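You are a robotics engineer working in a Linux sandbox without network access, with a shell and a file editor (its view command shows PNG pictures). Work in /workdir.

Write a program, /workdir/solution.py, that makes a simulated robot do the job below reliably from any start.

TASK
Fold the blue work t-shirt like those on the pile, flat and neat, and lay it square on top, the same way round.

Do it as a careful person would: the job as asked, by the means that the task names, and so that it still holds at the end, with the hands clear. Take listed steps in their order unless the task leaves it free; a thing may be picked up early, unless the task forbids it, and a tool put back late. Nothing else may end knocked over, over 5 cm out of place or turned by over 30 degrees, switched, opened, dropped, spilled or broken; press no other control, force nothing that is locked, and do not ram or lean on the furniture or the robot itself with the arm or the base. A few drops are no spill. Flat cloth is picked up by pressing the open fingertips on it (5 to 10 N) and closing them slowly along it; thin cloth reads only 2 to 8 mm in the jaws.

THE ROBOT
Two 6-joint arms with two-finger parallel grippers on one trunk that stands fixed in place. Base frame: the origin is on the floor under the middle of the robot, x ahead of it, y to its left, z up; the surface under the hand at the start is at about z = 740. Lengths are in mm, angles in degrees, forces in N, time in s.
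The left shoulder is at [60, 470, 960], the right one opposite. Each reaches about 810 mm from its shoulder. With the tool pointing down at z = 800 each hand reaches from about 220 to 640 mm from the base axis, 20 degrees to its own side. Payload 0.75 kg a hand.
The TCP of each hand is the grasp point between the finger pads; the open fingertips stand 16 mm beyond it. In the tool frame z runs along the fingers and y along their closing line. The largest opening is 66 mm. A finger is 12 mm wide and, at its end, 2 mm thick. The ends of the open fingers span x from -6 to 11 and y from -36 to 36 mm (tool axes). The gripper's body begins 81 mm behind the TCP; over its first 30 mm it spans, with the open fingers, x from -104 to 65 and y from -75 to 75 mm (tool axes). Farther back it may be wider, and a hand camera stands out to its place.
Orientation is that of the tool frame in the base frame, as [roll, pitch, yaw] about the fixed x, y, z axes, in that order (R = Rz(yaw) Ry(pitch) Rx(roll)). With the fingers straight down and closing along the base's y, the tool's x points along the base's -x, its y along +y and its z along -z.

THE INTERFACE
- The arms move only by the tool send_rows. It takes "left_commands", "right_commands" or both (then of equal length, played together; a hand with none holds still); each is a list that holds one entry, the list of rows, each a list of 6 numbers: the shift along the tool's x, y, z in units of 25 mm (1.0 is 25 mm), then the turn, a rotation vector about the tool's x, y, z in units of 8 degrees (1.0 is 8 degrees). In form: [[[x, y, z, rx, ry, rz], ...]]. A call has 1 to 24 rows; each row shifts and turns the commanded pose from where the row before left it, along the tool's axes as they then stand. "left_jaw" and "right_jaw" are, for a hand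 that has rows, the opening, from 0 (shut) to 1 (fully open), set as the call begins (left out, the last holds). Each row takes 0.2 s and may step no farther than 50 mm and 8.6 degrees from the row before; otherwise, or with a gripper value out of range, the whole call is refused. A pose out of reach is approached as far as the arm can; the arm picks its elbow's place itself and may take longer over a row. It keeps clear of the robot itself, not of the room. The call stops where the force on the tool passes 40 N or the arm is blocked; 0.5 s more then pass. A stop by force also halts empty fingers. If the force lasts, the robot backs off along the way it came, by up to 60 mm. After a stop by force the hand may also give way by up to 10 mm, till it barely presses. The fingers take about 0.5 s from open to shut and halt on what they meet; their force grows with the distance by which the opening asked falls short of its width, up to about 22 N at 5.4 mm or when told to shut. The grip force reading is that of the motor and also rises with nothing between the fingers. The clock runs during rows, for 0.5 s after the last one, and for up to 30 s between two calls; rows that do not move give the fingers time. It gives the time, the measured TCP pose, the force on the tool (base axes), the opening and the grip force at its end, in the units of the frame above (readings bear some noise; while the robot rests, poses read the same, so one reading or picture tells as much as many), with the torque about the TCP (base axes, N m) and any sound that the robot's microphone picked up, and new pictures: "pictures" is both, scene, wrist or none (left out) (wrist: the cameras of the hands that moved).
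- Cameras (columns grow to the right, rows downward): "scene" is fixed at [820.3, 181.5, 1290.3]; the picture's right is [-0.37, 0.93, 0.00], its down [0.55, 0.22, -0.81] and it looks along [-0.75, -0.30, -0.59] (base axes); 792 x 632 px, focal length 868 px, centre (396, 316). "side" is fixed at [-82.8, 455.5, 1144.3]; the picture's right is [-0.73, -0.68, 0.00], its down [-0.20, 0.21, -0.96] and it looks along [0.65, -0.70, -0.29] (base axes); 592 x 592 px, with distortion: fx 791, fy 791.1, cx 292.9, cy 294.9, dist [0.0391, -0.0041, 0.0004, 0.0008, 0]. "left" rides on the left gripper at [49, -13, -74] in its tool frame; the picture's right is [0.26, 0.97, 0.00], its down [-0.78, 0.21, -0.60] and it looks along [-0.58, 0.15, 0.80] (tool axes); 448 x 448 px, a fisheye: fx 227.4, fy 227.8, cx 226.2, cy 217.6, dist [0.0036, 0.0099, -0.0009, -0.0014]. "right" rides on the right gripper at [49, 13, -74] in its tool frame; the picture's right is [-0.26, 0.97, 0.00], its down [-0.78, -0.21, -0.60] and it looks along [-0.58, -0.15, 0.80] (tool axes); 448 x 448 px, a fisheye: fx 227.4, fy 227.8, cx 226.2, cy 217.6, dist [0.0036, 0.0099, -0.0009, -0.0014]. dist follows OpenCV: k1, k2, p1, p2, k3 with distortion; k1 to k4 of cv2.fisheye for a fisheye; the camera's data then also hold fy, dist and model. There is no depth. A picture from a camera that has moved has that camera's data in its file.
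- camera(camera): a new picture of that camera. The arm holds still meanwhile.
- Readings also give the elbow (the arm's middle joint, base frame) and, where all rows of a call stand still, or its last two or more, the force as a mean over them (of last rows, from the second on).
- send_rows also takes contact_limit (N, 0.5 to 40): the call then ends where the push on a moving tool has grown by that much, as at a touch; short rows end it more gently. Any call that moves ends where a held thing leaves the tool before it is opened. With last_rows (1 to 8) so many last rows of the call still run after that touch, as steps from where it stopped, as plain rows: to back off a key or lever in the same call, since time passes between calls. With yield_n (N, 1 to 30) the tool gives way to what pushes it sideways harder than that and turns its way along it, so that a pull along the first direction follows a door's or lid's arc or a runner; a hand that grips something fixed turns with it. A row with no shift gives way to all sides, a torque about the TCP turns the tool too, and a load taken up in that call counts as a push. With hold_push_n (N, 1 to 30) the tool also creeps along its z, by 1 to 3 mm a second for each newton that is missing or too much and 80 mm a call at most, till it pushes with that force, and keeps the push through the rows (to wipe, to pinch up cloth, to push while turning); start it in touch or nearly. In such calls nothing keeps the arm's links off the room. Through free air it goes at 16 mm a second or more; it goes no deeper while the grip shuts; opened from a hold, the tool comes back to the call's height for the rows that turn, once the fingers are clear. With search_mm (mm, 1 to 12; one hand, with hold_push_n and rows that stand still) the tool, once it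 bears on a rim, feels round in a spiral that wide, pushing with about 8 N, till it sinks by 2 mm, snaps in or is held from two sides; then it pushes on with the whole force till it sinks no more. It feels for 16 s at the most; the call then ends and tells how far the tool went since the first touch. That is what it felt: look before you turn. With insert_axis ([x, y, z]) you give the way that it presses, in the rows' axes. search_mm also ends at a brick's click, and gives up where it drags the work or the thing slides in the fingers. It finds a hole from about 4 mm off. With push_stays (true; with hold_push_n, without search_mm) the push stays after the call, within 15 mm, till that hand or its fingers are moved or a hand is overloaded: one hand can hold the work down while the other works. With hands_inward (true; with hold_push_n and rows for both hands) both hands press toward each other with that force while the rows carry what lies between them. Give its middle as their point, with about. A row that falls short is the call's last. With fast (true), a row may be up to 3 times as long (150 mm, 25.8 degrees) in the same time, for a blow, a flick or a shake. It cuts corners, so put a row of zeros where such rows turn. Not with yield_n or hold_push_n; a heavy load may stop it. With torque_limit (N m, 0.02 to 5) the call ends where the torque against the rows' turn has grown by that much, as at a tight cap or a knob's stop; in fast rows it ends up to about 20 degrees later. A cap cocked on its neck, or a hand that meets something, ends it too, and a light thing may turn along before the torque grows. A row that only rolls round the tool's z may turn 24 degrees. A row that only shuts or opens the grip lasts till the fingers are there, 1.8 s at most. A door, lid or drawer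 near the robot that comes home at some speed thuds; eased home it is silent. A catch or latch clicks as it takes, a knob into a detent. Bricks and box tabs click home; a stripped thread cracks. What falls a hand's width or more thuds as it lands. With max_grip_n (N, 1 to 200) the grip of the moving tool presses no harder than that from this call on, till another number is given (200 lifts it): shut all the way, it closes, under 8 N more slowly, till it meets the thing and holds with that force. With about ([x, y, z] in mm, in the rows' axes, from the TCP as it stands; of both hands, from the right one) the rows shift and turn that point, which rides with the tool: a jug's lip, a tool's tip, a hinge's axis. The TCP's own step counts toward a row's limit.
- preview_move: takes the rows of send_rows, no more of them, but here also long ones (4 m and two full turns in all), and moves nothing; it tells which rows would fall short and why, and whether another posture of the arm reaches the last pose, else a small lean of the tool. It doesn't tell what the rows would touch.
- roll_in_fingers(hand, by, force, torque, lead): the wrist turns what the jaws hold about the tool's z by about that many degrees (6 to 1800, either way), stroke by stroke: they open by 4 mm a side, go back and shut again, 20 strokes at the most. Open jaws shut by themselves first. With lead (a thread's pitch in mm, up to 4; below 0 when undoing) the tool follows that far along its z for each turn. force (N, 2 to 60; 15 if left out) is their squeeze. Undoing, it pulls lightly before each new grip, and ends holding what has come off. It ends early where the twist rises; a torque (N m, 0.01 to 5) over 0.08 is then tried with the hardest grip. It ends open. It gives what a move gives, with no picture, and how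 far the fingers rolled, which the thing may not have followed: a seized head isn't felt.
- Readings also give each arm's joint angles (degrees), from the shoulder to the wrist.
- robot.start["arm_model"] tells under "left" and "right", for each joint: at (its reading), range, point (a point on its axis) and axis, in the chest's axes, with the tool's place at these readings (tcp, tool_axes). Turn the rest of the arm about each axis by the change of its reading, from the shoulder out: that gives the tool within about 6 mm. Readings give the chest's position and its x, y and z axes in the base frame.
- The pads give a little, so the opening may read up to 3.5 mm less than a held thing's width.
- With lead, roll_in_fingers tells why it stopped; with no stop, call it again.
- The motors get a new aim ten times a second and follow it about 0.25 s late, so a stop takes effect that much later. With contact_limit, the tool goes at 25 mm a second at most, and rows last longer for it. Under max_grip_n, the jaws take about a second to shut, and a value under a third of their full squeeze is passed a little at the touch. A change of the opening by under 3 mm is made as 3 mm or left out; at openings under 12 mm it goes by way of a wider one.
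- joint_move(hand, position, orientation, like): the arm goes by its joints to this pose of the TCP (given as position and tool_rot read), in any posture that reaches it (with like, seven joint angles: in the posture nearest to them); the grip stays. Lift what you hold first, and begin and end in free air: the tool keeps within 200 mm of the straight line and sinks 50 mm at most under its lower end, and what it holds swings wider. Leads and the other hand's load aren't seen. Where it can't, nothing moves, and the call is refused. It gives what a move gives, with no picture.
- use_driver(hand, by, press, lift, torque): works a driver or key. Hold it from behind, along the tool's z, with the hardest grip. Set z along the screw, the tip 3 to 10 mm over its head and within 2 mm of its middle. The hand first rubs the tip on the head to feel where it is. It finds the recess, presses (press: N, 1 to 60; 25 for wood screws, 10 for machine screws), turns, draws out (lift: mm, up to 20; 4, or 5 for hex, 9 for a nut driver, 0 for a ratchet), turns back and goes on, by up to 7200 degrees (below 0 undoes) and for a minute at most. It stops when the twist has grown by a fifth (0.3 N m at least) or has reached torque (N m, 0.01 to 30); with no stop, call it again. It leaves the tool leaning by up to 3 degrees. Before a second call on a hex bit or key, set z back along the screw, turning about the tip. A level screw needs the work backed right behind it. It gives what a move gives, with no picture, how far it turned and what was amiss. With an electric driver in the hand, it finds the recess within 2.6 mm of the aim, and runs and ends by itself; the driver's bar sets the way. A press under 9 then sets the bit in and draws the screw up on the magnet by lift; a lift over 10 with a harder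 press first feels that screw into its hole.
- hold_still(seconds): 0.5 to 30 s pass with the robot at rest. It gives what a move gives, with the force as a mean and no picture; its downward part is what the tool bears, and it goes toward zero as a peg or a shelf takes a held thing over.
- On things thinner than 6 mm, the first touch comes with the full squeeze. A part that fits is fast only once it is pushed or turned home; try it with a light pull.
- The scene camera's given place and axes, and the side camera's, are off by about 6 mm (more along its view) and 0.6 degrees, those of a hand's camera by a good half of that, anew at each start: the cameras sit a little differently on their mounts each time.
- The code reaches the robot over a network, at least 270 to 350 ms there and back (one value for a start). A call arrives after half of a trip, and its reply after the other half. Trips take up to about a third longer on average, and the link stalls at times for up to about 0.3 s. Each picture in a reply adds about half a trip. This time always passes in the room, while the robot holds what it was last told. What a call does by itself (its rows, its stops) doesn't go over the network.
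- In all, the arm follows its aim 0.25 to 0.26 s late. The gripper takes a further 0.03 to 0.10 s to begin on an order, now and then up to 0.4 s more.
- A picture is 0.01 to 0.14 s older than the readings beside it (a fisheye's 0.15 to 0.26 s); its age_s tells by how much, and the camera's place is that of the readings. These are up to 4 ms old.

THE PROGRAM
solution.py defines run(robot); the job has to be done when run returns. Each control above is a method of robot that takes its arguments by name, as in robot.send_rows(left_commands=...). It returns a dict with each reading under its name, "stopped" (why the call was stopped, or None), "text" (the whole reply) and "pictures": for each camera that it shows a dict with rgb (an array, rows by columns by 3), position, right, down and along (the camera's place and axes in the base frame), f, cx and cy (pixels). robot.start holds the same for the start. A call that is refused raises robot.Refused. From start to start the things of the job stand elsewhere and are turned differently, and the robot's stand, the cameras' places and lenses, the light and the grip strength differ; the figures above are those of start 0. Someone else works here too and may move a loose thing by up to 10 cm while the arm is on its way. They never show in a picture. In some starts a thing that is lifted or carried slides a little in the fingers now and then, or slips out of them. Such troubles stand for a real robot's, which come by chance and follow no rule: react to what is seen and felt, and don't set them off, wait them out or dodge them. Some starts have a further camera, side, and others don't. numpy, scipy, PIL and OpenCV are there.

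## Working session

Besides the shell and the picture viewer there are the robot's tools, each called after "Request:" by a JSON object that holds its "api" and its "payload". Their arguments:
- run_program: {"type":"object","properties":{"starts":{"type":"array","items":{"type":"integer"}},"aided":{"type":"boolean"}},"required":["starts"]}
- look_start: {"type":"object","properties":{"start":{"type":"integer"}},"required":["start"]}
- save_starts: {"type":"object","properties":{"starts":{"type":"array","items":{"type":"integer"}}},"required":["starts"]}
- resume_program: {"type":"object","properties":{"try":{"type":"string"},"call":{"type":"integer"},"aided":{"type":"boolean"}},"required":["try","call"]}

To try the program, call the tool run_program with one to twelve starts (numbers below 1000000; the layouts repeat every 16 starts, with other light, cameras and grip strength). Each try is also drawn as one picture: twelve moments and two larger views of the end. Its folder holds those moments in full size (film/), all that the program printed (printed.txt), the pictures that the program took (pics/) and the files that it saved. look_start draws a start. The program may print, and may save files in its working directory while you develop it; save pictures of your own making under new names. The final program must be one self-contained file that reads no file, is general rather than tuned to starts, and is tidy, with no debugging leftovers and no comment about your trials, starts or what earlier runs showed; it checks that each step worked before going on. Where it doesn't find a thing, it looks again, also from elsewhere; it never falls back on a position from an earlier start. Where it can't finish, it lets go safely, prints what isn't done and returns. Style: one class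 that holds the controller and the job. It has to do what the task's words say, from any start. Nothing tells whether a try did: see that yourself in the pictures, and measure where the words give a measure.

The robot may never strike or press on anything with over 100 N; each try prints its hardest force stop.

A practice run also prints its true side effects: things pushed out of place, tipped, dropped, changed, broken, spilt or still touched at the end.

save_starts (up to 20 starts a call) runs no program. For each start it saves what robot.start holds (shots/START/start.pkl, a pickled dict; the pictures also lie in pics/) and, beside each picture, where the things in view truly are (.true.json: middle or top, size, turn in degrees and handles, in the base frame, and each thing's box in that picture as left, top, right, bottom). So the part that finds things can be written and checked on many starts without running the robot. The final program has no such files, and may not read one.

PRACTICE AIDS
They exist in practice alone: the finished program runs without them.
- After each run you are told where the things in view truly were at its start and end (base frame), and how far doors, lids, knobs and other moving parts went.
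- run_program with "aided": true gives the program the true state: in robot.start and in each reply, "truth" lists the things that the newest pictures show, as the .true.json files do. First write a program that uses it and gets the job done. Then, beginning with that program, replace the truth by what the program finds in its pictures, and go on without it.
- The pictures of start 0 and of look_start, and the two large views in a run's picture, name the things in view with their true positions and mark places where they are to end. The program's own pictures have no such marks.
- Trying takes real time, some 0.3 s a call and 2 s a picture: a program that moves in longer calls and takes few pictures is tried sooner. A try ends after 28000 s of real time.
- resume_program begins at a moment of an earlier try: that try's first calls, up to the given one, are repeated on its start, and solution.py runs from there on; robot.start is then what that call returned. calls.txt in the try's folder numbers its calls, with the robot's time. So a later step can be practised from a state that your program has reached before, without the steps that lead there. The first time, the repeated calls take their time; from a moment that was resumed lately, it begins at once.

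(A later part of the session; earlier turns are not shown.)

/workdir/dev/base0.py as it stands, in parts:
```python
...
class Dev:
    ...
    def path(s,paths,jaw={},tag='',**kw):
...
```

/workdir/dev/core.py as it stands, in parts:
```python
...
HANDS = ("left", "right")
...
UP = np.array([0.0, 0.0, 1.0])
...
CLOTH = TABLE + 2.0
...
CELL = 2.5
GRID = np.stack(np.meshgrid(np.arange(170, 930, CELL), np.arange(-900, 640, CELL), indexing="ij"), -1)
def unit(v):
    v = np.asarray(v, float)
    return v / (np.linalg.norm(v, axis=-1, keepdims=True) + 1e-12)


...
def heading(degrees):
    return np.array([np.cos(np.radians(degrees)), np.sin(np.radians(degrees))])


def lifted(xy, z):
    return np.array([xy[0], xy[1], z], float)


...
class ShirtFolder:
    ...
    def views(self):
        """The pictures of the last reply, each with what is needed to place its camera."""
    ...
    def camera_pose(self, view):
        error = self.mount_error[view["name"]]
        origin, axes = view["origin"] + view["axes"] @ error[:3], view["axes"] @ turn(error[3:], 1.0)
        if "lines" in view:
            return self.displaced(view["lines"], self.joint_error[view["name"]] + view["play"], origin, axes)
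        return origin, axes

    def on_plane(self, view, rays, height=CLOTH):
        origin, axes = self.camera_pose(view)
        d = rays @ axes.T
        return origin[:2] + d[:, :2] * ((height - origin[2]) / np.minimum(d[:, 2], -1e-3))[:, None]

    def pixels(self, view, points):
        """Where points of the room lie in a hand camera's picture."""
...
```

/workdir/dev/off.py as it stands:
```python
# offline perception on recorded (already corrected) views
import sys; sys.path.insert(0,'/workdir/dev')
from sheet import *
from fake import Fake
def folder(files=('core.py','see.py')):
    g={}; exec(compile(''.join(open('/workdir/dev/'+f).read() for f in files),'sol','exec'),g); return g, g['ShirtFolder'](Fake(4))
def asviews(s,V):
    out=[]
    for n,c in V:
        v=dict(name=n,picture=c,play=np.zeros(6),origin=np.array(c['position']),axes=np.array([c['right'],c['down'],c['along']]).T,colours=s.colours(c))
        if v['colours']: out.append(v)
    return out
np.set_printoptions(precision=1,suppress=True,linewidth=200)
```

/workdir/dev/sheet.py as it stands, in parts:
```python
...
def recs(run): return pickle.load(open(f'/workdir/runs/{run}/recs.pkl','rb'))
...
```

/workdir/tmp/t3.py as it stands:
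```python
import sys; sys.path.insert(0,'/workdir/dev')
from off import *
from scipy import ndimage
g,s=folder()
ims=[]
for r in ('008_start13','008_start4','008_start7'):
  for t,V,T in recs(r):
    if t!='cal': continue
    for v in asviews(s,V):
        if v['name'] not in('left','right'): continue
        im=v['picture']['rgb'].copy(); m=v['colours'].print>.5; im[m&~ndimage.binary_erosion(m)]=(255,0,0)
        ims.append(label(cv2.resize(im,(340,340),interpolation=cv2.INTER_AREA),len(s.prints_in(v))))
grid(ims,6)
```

View /workdir/tmp/o.jpg

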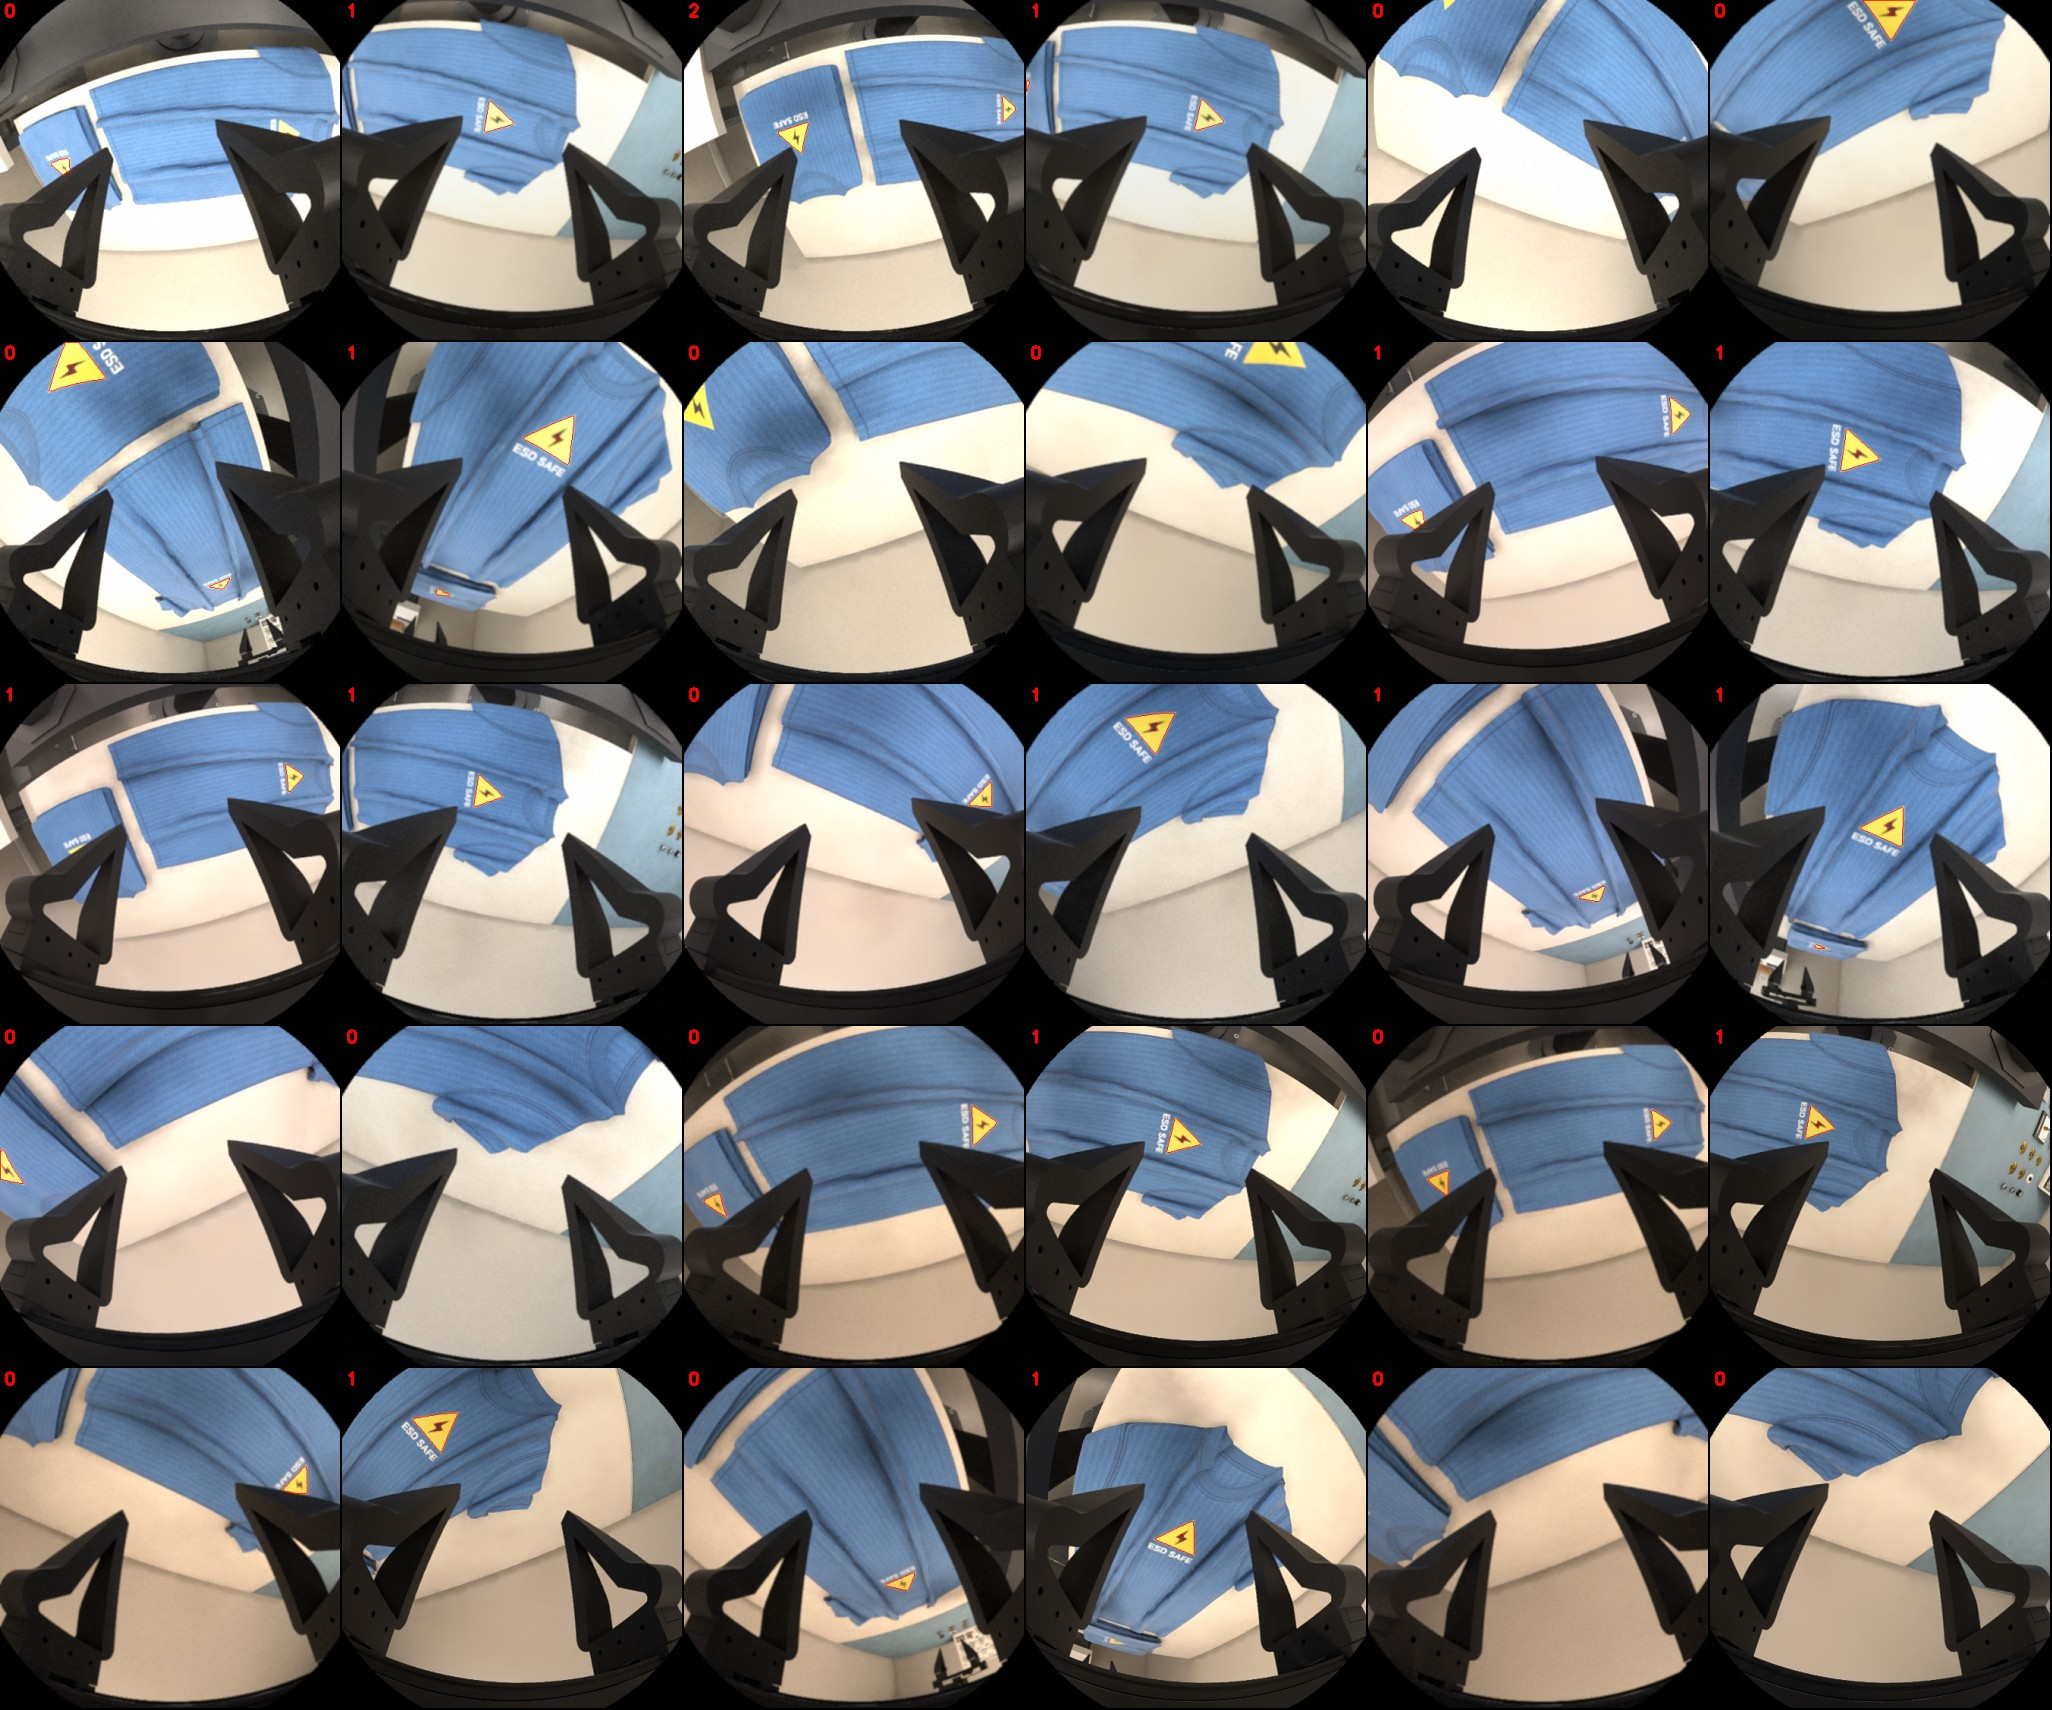

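```bash
cd /workdir; cat > dev/see.py <<'E'
    # ---- finding the shirts

    def prints_in(self, view):
        """The ray through the middle of each whole chest print in a picture."""
        colours = view["colours"]
        labels = ndimage.label(ndimage.binary_fill_holes(ndimage.binary_closing(colours.print > 0.5)))[0]
        found = []
        for label in np.flatnonzero(np.bincount(labels.ravel())[1:] > 40) + 1:
            blob = labels == label
            ring = ndimage.binary_dilation(blob, iterations=4) & ~ndimage.binary_dilation(blob)
            rays = self.rays(view["picture"], np.argwhere(blob)[:, ::-1].astype(float))
            hull = cv2.moments(cv2.convexHull(self.on_plane(view, rays).astype("f4")))
            if colours.inside[ring].all() and colours.dark[ring].mean() < 0.02 and 1500 < hull["m00"] < 7500:
                middle = lifted(np.array([hull["m10"], hull["m01"]]) / hull["m00"], CLOTH)
                found.append(unit(middle - self.camera_pose(view)[0]))
        return found

    def prints(self, views, height, doubt):
        """The places of the chest prints, whose height is known to within the given doubt."""
        groups = []
        for view in (v for v in views if v["name"] in HANDS):
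            origin = self.camera_pose(view)[0]
            for ray in (r for r in self.prints_in(view) if r[2] < -0.5):
                spot = origin + ray * (height - origin[2]) / ray[2]
                group = next((g for g in groups if np.linalg.norm(g[0][2] - spot) < 150), None)
                if group is None:
                    groups.append(group := [])
                group.append((origin, ray, spot))
        places = []
        for group in groups:
            matrix, push = np.outer(UP, UP) * (2 / doubt) ** 2, height * UP * (2 / doubt) ** 2
            for origin, ray, _ in group:
                across = (np.eye(3) - np.outer(ray, ray)) * ray[2] ** 2
                matrix, push = matrix + across, push + across @ origin
            places.append(np.linalg.solve(matrix, push))
        return places

    def top_view(self, views, height):
        """The cloth and the prints on a grid at this height, each cell from the steepest clear views."""
        points = np.dstack([GRID, np.full(GRID.shape[:2], height)])
        total = np.zeros(points.shape)
        for view in (v for v in views if v["name"] in HANDS):
            colours = view["colours"]
            hidden = ndimage.binary_dilation(ndimage.binary_opening(colours.dark, iterations=2), iterations=3)
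            layers = np.dstack([colours.cloth * ~hidden, colours.print, colours.inside * np.where(hidden, 0.01, 1)])
            u, v = self.pixels(view, points)
            layers = cv2.remap(layers.astype("f4"), u.astype("f4"), v.astype("f4"), cv2.INTER_LINEAR)
            weight = layers[..., 2] ** 4 * unit(self.camera_pose(view)[0] - points)[..., 2] ** 14
            total += np.dstack([layers[..., 0], layers[..., 1], np.ones_like(weight)]) * weight[..., None]
        return total[..., 0] / (total[..., 2] + 1e-60) > 0.5, total[..., 1] / (total[..., 2] + 1e-60) > 0.5

    def piece_at(self, views, place, radius, without=None):
        """The garment that bears the print at this place: its axes, and its outline measured from the print."""
        cloth, yellow = self.top_view(views, (place[2] + max(CLOTH, place[2] - 16)) / 2)
        distance = np.linalg.norm(GRID - place[:2], axis=-1)
        yellow = ndimage.binary_fill_holes(yellow & (distance < 90))
        cloth = ndimage.binary_fill_holes(cloth | (distance < 90)) & (distance < radius)
        if without is not None:
            cloth &= ~self.covers(without, GRID, 8)
        labels = ndimage.label(ndimage.binary_opening(cloth, iterations=3))[0]
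        mask = (labels == labels.flat[np.argmin(distance)]) & cloth
        if yellow.sum() < 100 or mask.sum() * CELL ** 2 < 50000:
            return None
        rim = GRID[mask & ~ndimage.binary_erosion(mask)]

        def straightness(angle):
            spread = [rim @ heading(angle + quarter) for quarter in (0, 90)]
            counts = [np.bincount(((s - s.min()) * 2).astype(int)).astype(float) for s in spread]
            return sum(np.sum(ndimage.gaussian_filter1d(c, 5, mode="constant") ** 2) for c in counts)

        angle = max(np.arange(0, 90, 2.0), key=straightness)
        angle = max(angle + np.arange(-2, 2.1, 0.2), key=straightness)
        chest = place[:2] - GRID[mask].mean(0)
        triangle = GRID[yellow] @ [1, 1j]
        points_to = np.angle(np.sum((triangle - triangle.mean()) ** 3))
        angle = max(angle + np.arange(-180, 180, 90), key=lambda a: (
            chest @ heading(a) if np.linalg.norm(chest) > 80 else np.cos(points_to - 3 * np.radians(a))))
        piece = SimpleNamespace(mark=place[:2], top=place[2], angle=angle, up=heading(angle), right=heading(angle - 90))
        piece.cells = (GRID[mask] - piece.mark) @ np.array([piece.up, piece.right]).T
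        piece.low, piece.high = self.extent(piece, 0, -100, 100)[0], np.percentile(piece.cells[:, 0], 99.97) + 2
        piece.sides = self.extent(piece, 1, piece.low + 30, piece.high - 70)
        piece.length, piece.width = piece.high - piece.low, np.ptp(piece.sides)
        piece.middle = self.spot(piece, (piece.low + piece.high) / 2, piece.sides.mean())
        return piece

    @staticmethod
    def extent(piece, axis, low, high):
        """The outline's usual least and greatest value on one axis (0 up, 1 right), within a band on the other."""
        band = np.floor((piece.cells[:, 1 - axis] - low) / (2 * CELL)).astype(int)
        rows = [piece.cells[band == i, axis] for i in range(int((high - low) / (2 * CELL)))]
        ends = [(row.min() - CELL / 2, row.max() + CELL / 2) for row in rows if len(row)]
        return np.median(ends, 0) if ends else np.zeros(2)

    @staticmethod
    def spot(piece, up, right):
        return piece.mark + up * piece.up + right * piece.right

    @staticmethod
    def covers(piece, points, margin):
        offset = points - piece.middle
        return ((np.abs(offset @ piece.up) < piece.length / 2 + margin)
                & (np.abs(offset @ piece.right) < piece.width / 2 + margin))

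E
sed -i 's/for t in ()//' tmp/t3.py; cat > tmp/t1.py <<'E'
import sys; sys.path.insert(0,'/workdir/dev')
from off import *
import time
g,s=folder()
for r in sorted(glob.glob('runs/008_*')):
    pile=None
    for t,V,T in recs(r[5:]):
        if t not in ('cal','flat','fold1','fold2'): continue
        t0=time.process_time(); v=asviews(s,V)
        if t=='cal':
            P=sorted(s.prints(v,760,30),key=lambda p:-p[1]); print('  ',P,[len(s.prints_in(x)) for x in v])
        P=sorted(s.prints(v,747,3),key=lambda p:-p[1])
        p=s.piece_at(v,P[0],620)
        nk=(np.array(T['neck'][:2])-p.mark)@np.array([p.up,p.right]).T; c=(np.array(T['own_corners'])[:2,:2]-p.mark)@np.array([p.up,p.right]).T
        line=f"{r[9:]:8s}{t:6s} n={len(P)} {P[0]} ang={p.angle:.1f} neck={nk} hem={c.ravel()} ends={p.low:.0f} {p.high:.0f} sides={p.sides}"
        if t=='flat' and len(P)>1:
            q=s.piece_at(v,sorted(s.prints(v,779,1),key=lambda p:-p[1])[-1],265); line+=f"\n      PILE {q.mark} ang={q.angle:.1f} mid={q.middle} L={q.length:.0f} W={q.width:.0f} low={q.low:.0f} sides={q.sides}"
        print(line,f'{time.process_time()-t0:.1f}s')
E
python3 tmp/t1.py
```

```text
   [array([447.6, 119.8, 741.6])] [0, 0, 1, 2, 1, 1, 0, 1, 1, 2, 0, 0]
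start0  cal    n=1 [447.2 119.9 743.7] ang=89.6 neck=[196.1  -3.6] hem=[-485.3 -205.8 -470.8  161.1] ends=-481 210 sides=[-205.1  183.7] 1.1s
start0  flat   n=2 [515.1 123.1 746.5] ang=91.4 neck=[193.9   3.6] hem=[-473.9 -256.8 -474.1  160.3] ends=-474 206 sides=[-235.1  194.2]
      PILE [ 418.9 -531. ] ang=0.4 mid=[ 441.4 -526.4] L=350 W=281 low=-153 sides=[-144.7  136. ] 0.3s
start0  fold1  n=2 [394.5 121.9 747.3] ang=90.6 neck=[193.2  -4.5] hem=[-479.   -90.6 -476.3  231.5] ends=-474 207 sides=[-150.6  235.6] 0.2s
start0  fold2  n=2 [436.2 122.6 751.5] ang=91.8 neck=[190.6  -1.2] hem=[-476.5 -105.2 -475.    37.9] ends=-475 203 sides=[-170.6  130.1] 0.2s
   [array([449.5,  25.5, 742. ])] [0, 1, 1, 1, 1, 0, 1, 1, 1, 1, 0, 0]
start1  cal    n=1 [449.2  25.3 743.2] ang=90.0 neck=[190.7  -4.2] hem=[-489.3 -211.2 -476.3  155.8] ends=-482 209 sides=[-205.5  184.5] 1.1s
start1  flat   n=2 [522.3  28.  745.1] ang=90.6 neck=[187.   -0.3] hem=[-485.4 -250.4 -476.7  161.7] ends=-481 206 sides=[-242.9  190.1]
      PILE [ 440.7 -619.3] ang=1.0 mid=[ 463.4 -615.8] L=348 W=284 low=-151 sides=[-145.2  138.9] 0.3s
start1  fold1  n=2 [390.   30.4 747.8] ang=90.0 neck=[184.6 -18. ] hem=[-492.4  -78.  -477.4  233. ] ends=-479 207 sides=[-143.8  238.7] 0.2s
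start1  fold2  n=2 [400.4  29.2 752.3] ang=91.0 neck=[184.   -9.2] hem=[-488.8  -83.9 -482.1   44.2] ends=-479 207 sides=[-152.6  116.8] 0.2s
   [array([444.8, 170.8, 741.7]), array([ 527.2, -514.8,  760. ])] [0, 0, 1, 2, 0, 1, 0, 1, 1, 2, 1, 0]
start12 cal    n=2 [444.  171.1 745.4] ang=90.0 neck=[194.9   1. ] hem=[-485.1 -206.  -473.1  161. ] ends=-485 211 sides=[-205.2  184.8] 1.3s
start12 flat   n=2 [517.2 174.2 745.4] ang=91.4 neck=[192.7   7.5] hem=[-472.  -260.8 -477.1  156.2] ends=-480 207 sides=[-240.4  191.6]
      PILE [ 522.5 -495.5] ang=0.8 mid=[ 540.1 -492. ] L=346 W=286 low=-155 sides=[-146.3  139.7] 0.3s
start12 fold1  n=2 [390.1 178.8 747. ] ang=89.4 neck=[194.1  -7.2] hem=[-477.7  -86.1 -475.3  240.9] ends=-480 209 sides=[-148.3  238.6] 0.2s
start12 fold2  n=1 [406.4 179.6 750.5] ang=89.0 neck=[192.3  -9.7] hem=[-479.4 -100.  -474.5   64.9] ends=-481 206 sides=[-158.8  137. ] 0.2s
   [array([447.3, 216.1, 743.6]), array([ 415.3, -438.2,  760. ])] [0, 0, 1, 1, 2, 1, 0, 0, 1, 2, 0, 0]
start13 cal    n=2 [446.7 216.  745.5] ang=89.2 neck=[200.   -4.5] hem=[-482.8 -202.  -464.7  164.8] ends=-480 210 sides=[-203.9  185.5] 1.5s
start13 flat   n=2 [517.9 218.6 746.3] ang=90.2 neck=[199.4   1.8] hem=[-472.7 -252.5 -465.2  180.5] ends=-475 206 sides=[-239.6  200.9]
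      PILE [ 414.6 -428.7] ang=-0.8 mid=[ 438.4 -427.6] L=351 W=284 low=-152 sides=[-143.7  140.8] 0.4s
start13 fold1  n=2 [396.6 218.7 747. ] ang=88.8 neck=[197.1  -9.7] hem=[-478.   -58.6 -471.9  235.3] ends=-476 207 sides=[-143.9  237.3] 0.2s
start13 fold2  n=2 [406.2 218.3 752.2] ang=89.4 neck=[195.7  -1.3] hem=[-475.9  -59.3 -475.4   81.7] ends=-475 205 sides=[-148.6  133.8] 0.2s
   [array([447.4,  71.9, 741.8]), array([ 414.3, -595.6,  763.9])] [1, 1, 1, 1, 2, 1, 0, 1, 1, 2, 0, 0]
start14 cal    n=2 [447.   72.1 743.6] ang=89.4 neck=[193.8  -4.1] hem=[-488.3 -203.9 -471.5  162.9] ends=-481 209 sides=[-204.9  185.6] 1.6s
start14 flat   n=2 [513.   73.1 746.2] ang=91.8 neck=[189.9   4. ] hem=[-478.3 -256.1 -474.6  167.2] ends=-478 206 sides=[-240.4  188.1]
      PILE [ 413.2 -581.7] ang=1.8 mid=[ 436.3 -575.6] L=348 W=280 low=-151 sides=[-145.3  134.5] 0.3s
start14 fold1  n=2 [381.5  72.4 748.9] ang=90.2 neck=[185.7 -14.8] hem=[-483.1  -75.1 -471.2  234.9] ends=-476 207 sides=[-143.7  241.4] 0.2s
start14 fold2  n=2 [399.9  69.8 750.3] ang=91.8 neck=[187.6  -9. ] hem=[-479.7 -105.  -469.2   39.4] ends=-476 205 sides=[-157.7  131.7] 0.2s
   [array([448.5, 117.8, 742.2]), array([ 422.7, -534.1,  767.8])] [1, 2, 1, 0, 2, 1, 0, 1, 1, 2, 0, 0]
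start2  cal    n=2 [448.2 117.8 743.6] ang=89.6 neck=[198.2  -4.6] hem=[-483.2 -206.9 -468.7  160. ] ends=-481 211 sides=[-205.1  184.9] 1.3s
start2  flat   n=2 [517.6 119.3 746.7] ang=91.0 neck=[195.7  -1.1] hem=[-476.  -250.9 -470.1  155.3] ends=-477 204 sides=[-243.1  194.8]
      PILE [ 422.1 -525.2] ang=0.6 mid=[ 445.4 -523.2] L=352 W=286 low=-153 sides=[-144.9  141.2] 0.3s
start2  fold1  n=2 [386.4 124.3 748. ] ang=90.6 neck=[191.9 -14.4] hem=[-483.5  -77.5 -472.8  242.6] ends=-479 206 sides=[-147.9  241.5] 0.2s
start2  fold2  n=2 [429.6 122.4 751.8] ang=91.6 neck=[192.9  -9.3] hem=[-478.2  -85.  -472.1   53.2] ends=-477 205 sides=[-162.1  131. ] 0.2s
   [array([444.9,  71.4, 741.9])] [0, 1, 1, 1, 1, 0, 1, 1, 1, 2, 0, 0]
start3  cal    n=1 [444.7  71.3 743.2] ang=90.0 neck=[194.7   0.3] hem=[-485.3 -206.7 -473.3  160.3] ends=-480 208 sides=[-203.4  184.1] 1.2s
start3  flat   n=2 [526.1  79.5 745.4] ang=89.2 neck=[191.5   3.2] hem=[-482.  -247.4 -474.3  165.5] ends=-478 206 sides=[-242.6  197.1]
      PILE [ 447.6 -568.4] ang=0.6 mid=[ 470.1 -565.6] L=347 W=284 low=-151 sides=[-144.7  139.6] 0.3s
start3  fold1  n=2 [395.3  83.  747.1] ang=89.2 neck=[188.9  -9.9] hem=[-488.2  -80.5 -475.   220.4] ends=-475 207 sides=[-145.5  237.6] 0.2s
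start3  fold2  n=2 [430.5  81.2 752.3] ang=90.2 neck=[188.8  -3.8] hem=[-483.9  -88.2 -471.3   20.8] ends=-477 204 sides=[-159.9  120.4] 0.2s
   [array([450. , 121.2, 742.4])] [2, 1, 1, 0, 1, 1, 0, 1, 1, 2, 0, 0]
start4  cal    n=1 [449.7 121.2 743.8] ang=90.0 neck=[194.8  -4.7] hem=[-485.2 -211.7 -473.2  155.3] ends=-477 208 sides=[-203.5  184. ] 1.2s
start4  flat   n=2 [520.8 120.4 745.3] ang=91.2 neck=[191.6  -0.8] hem=[-479.2 -251.9 -472.9  160.3] ends=-475 205 sides=[-242.6  178.2]
      PILE [ 489.5 -532.5] ang=-2.8 mid=[ 507.  -529.1] L=343 W=282 low=-154 sides=[-145.3  136.8] 0.3s
start4  fold1  n=2 [400.1 122.4 746.8] ang=90.8 neck=[192.7  -9.4] hem=[-483.8 -123.9 -474.8  239.3] ends=-478 206 sides=[-155.6  240. ] 0.2s
start4  fold2  n=2 [419.3 122.  750.6] ang=91.4 neck=[190.3  -8.6] hem=[-483.8 -137.1 -474.2   45.1] ends=-475 205 sides=[-165.9  130.8] 0.2s
   [array([441. ,  24.8, 742.1]), array([ 482.2, -630.6,  760. ])] [1, 1, 1, 1, 0, 1, 0, 1, 1, 2, 0, 0]
start5  cal    n=2 [440.6  25.4 744. ] ang=89.6 neck=[190.7   3.1] hem=[-490.8 -199.2 -476.2  167.8] ends=-482 209 sides=[-203.9  185.1] 1.2s
start5  flat   n=2 [512.4  23.3 745.3] ang=90.8 neck=[186.6   8.2] hem=[-486.  -241.2 -466.7  168.1] ends=-477 205 sides=[-236.8  196.9]
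      PILE [ 479.3 -614.7] ang=-1.8 mid=[ 493.8 -613.1] L=336 W=287 low=-154 sides=[-145.4  141.4] 0.4s
start5  fold1  n=2 [378.3  23.1 746.9] ang=90.6 neck=[187.   -6.3] hem=[-484.7  -44.4 -476.7  245.7] ends=-478 208 sides=[-139.2  239.6] 0.3s
start5  fold2  n=2 [394.1  24.  749.6] ang=92.0 neck=[185.1   1.4] hem=[-484.2  -60.  -482.9   75.1] ends=-478 206 sides=[-150.5  138.3] 0.3s
   [array([444.8,  75.5, 742.2]), array([ 442.5, -597.7,  760. ])] [1, 2, 1, 1, 1, 1, 0, 1, 1, 1, 0, 0]
start7  cal    n=2 [444.6  75.5 743.5] ang=89.4 neck=[190.5  -1.5] hem=[-491.6 -201.4 -475.8  165.4] ends=-485 210 sides=[-204.4  186.5] 1.6s
start7  flat   n=2 [508.3  73.1 745.7] ang=92.2 neck=[186.8   5.9] hem=[-481.7 -253.9 -480.6  160.4] ends=-478 206 sides=[-230.2  178. ]
      PILE [ 437.6 -572.8] ang=-1.8 mid=[ 460.7 -570. ] L=351 W=285 low=-153 sides=[-146.   138.9] 0.3s
start7  fold1  n=2 [384.7  75.7 746.9] ang=90.6 neck=[186.4  -9.8] hem=[-492.   -69.9 -479.3  245.3] ends=-480 208 sides=[-142.5  242. ] 0.2s
start7  fold2  n=2 [391.   75.1 750.3] ang=90.6 neck=[185.9  -7.1] hem=[-489.4  -75.2 -472.9   74. ] ends=-479 205 sides=[-149.8  137.2] 0.2s
   [array([446.2, 171.5, 742.1]), array([ 432.9, -502.2,  760. ])] [1, 2, 1, 1, 1, 1, 0, 1, 1, 2, 0, 0]
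start8  cal    n=2 [445.8 171.4 744. ] ang=89.4 neck=[194.5  -2.9] hem=[-487.6 -202.7 -471.7  164.1] ends=-480 210 sides=[-203.2  185.7] 1.2s
start8  flat   n=2 [520.  172.8 744.7] ang=90.8 neck=[190.2   0.7] hem=[-481.3 -249.7 -474.2  172.4] ends=-479 205 sides=[-246.4  202.9]
      PILE [ 429.1 -485.5] ang=-2.0 mid=[ 452.5 -481.6] L=349 W=278 low=-151 sides=[-143.7  134.4] 0.3s
start8  fold1  n=2 [388.9 181.5 747. ] ang=89.4 neck=[189.4  -7.9] hem=[-480.3  -70.9 -475.   243.1] ends=-477 206 sides=[-147.5  240.5] 0.2s
start8  fold2  n=2 [392.9 183.6 747. ] ang=91.2 neck=[189.5  -1.9] hem=[-478.9  -85.  -471.9   61.2] ends=-475 206 sides=[-159.4  136.8] 0.2s
   [array([447.3,  74.2, 741.7])] [0, 0, 0, 1, 1, 1, 0, 1, 1, 2, 0, 0]
start9  cal    n=1 [447.   74.4 743.6] ang=90.4 neck=[191.6  -0.7] hem=[-486.9 -212.4 -477.5  154.6] ends=-483 210 sides=[-207.8  183.1] 1.6s
start9  flat   n=2 [515.9  77.8 745.6] ang=91.8 neck=[185.1   4. ] hem=[-482.  -258.1 -483.4  169. ] ends=-480 204 sides=[-242.6  198.1]
      PILE [ 483.8 -566.4] ang=-1.2 mid=[ 503.2 -564.3] L=345 W=285 low=-153 sides=[-144.8  139.8] 0.4s
start9  fold1  n=2 [392.   78.8 746.6] ang=90.8 neck=[185.4 -12.4] hem=[-487.6  -86.8 -483.1  236.3] ends=-478 207 sides=[-150.2  239.6] 0.3s
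start9  fold2  n=2 [398.8  78.9 752. ] ang=90.8 neck=[186.3 -12.2] hem=[-487.6  -94.6 -478.1   81.6] ends=-478 205 sides=[-157.1  130.3] 0.2s
```

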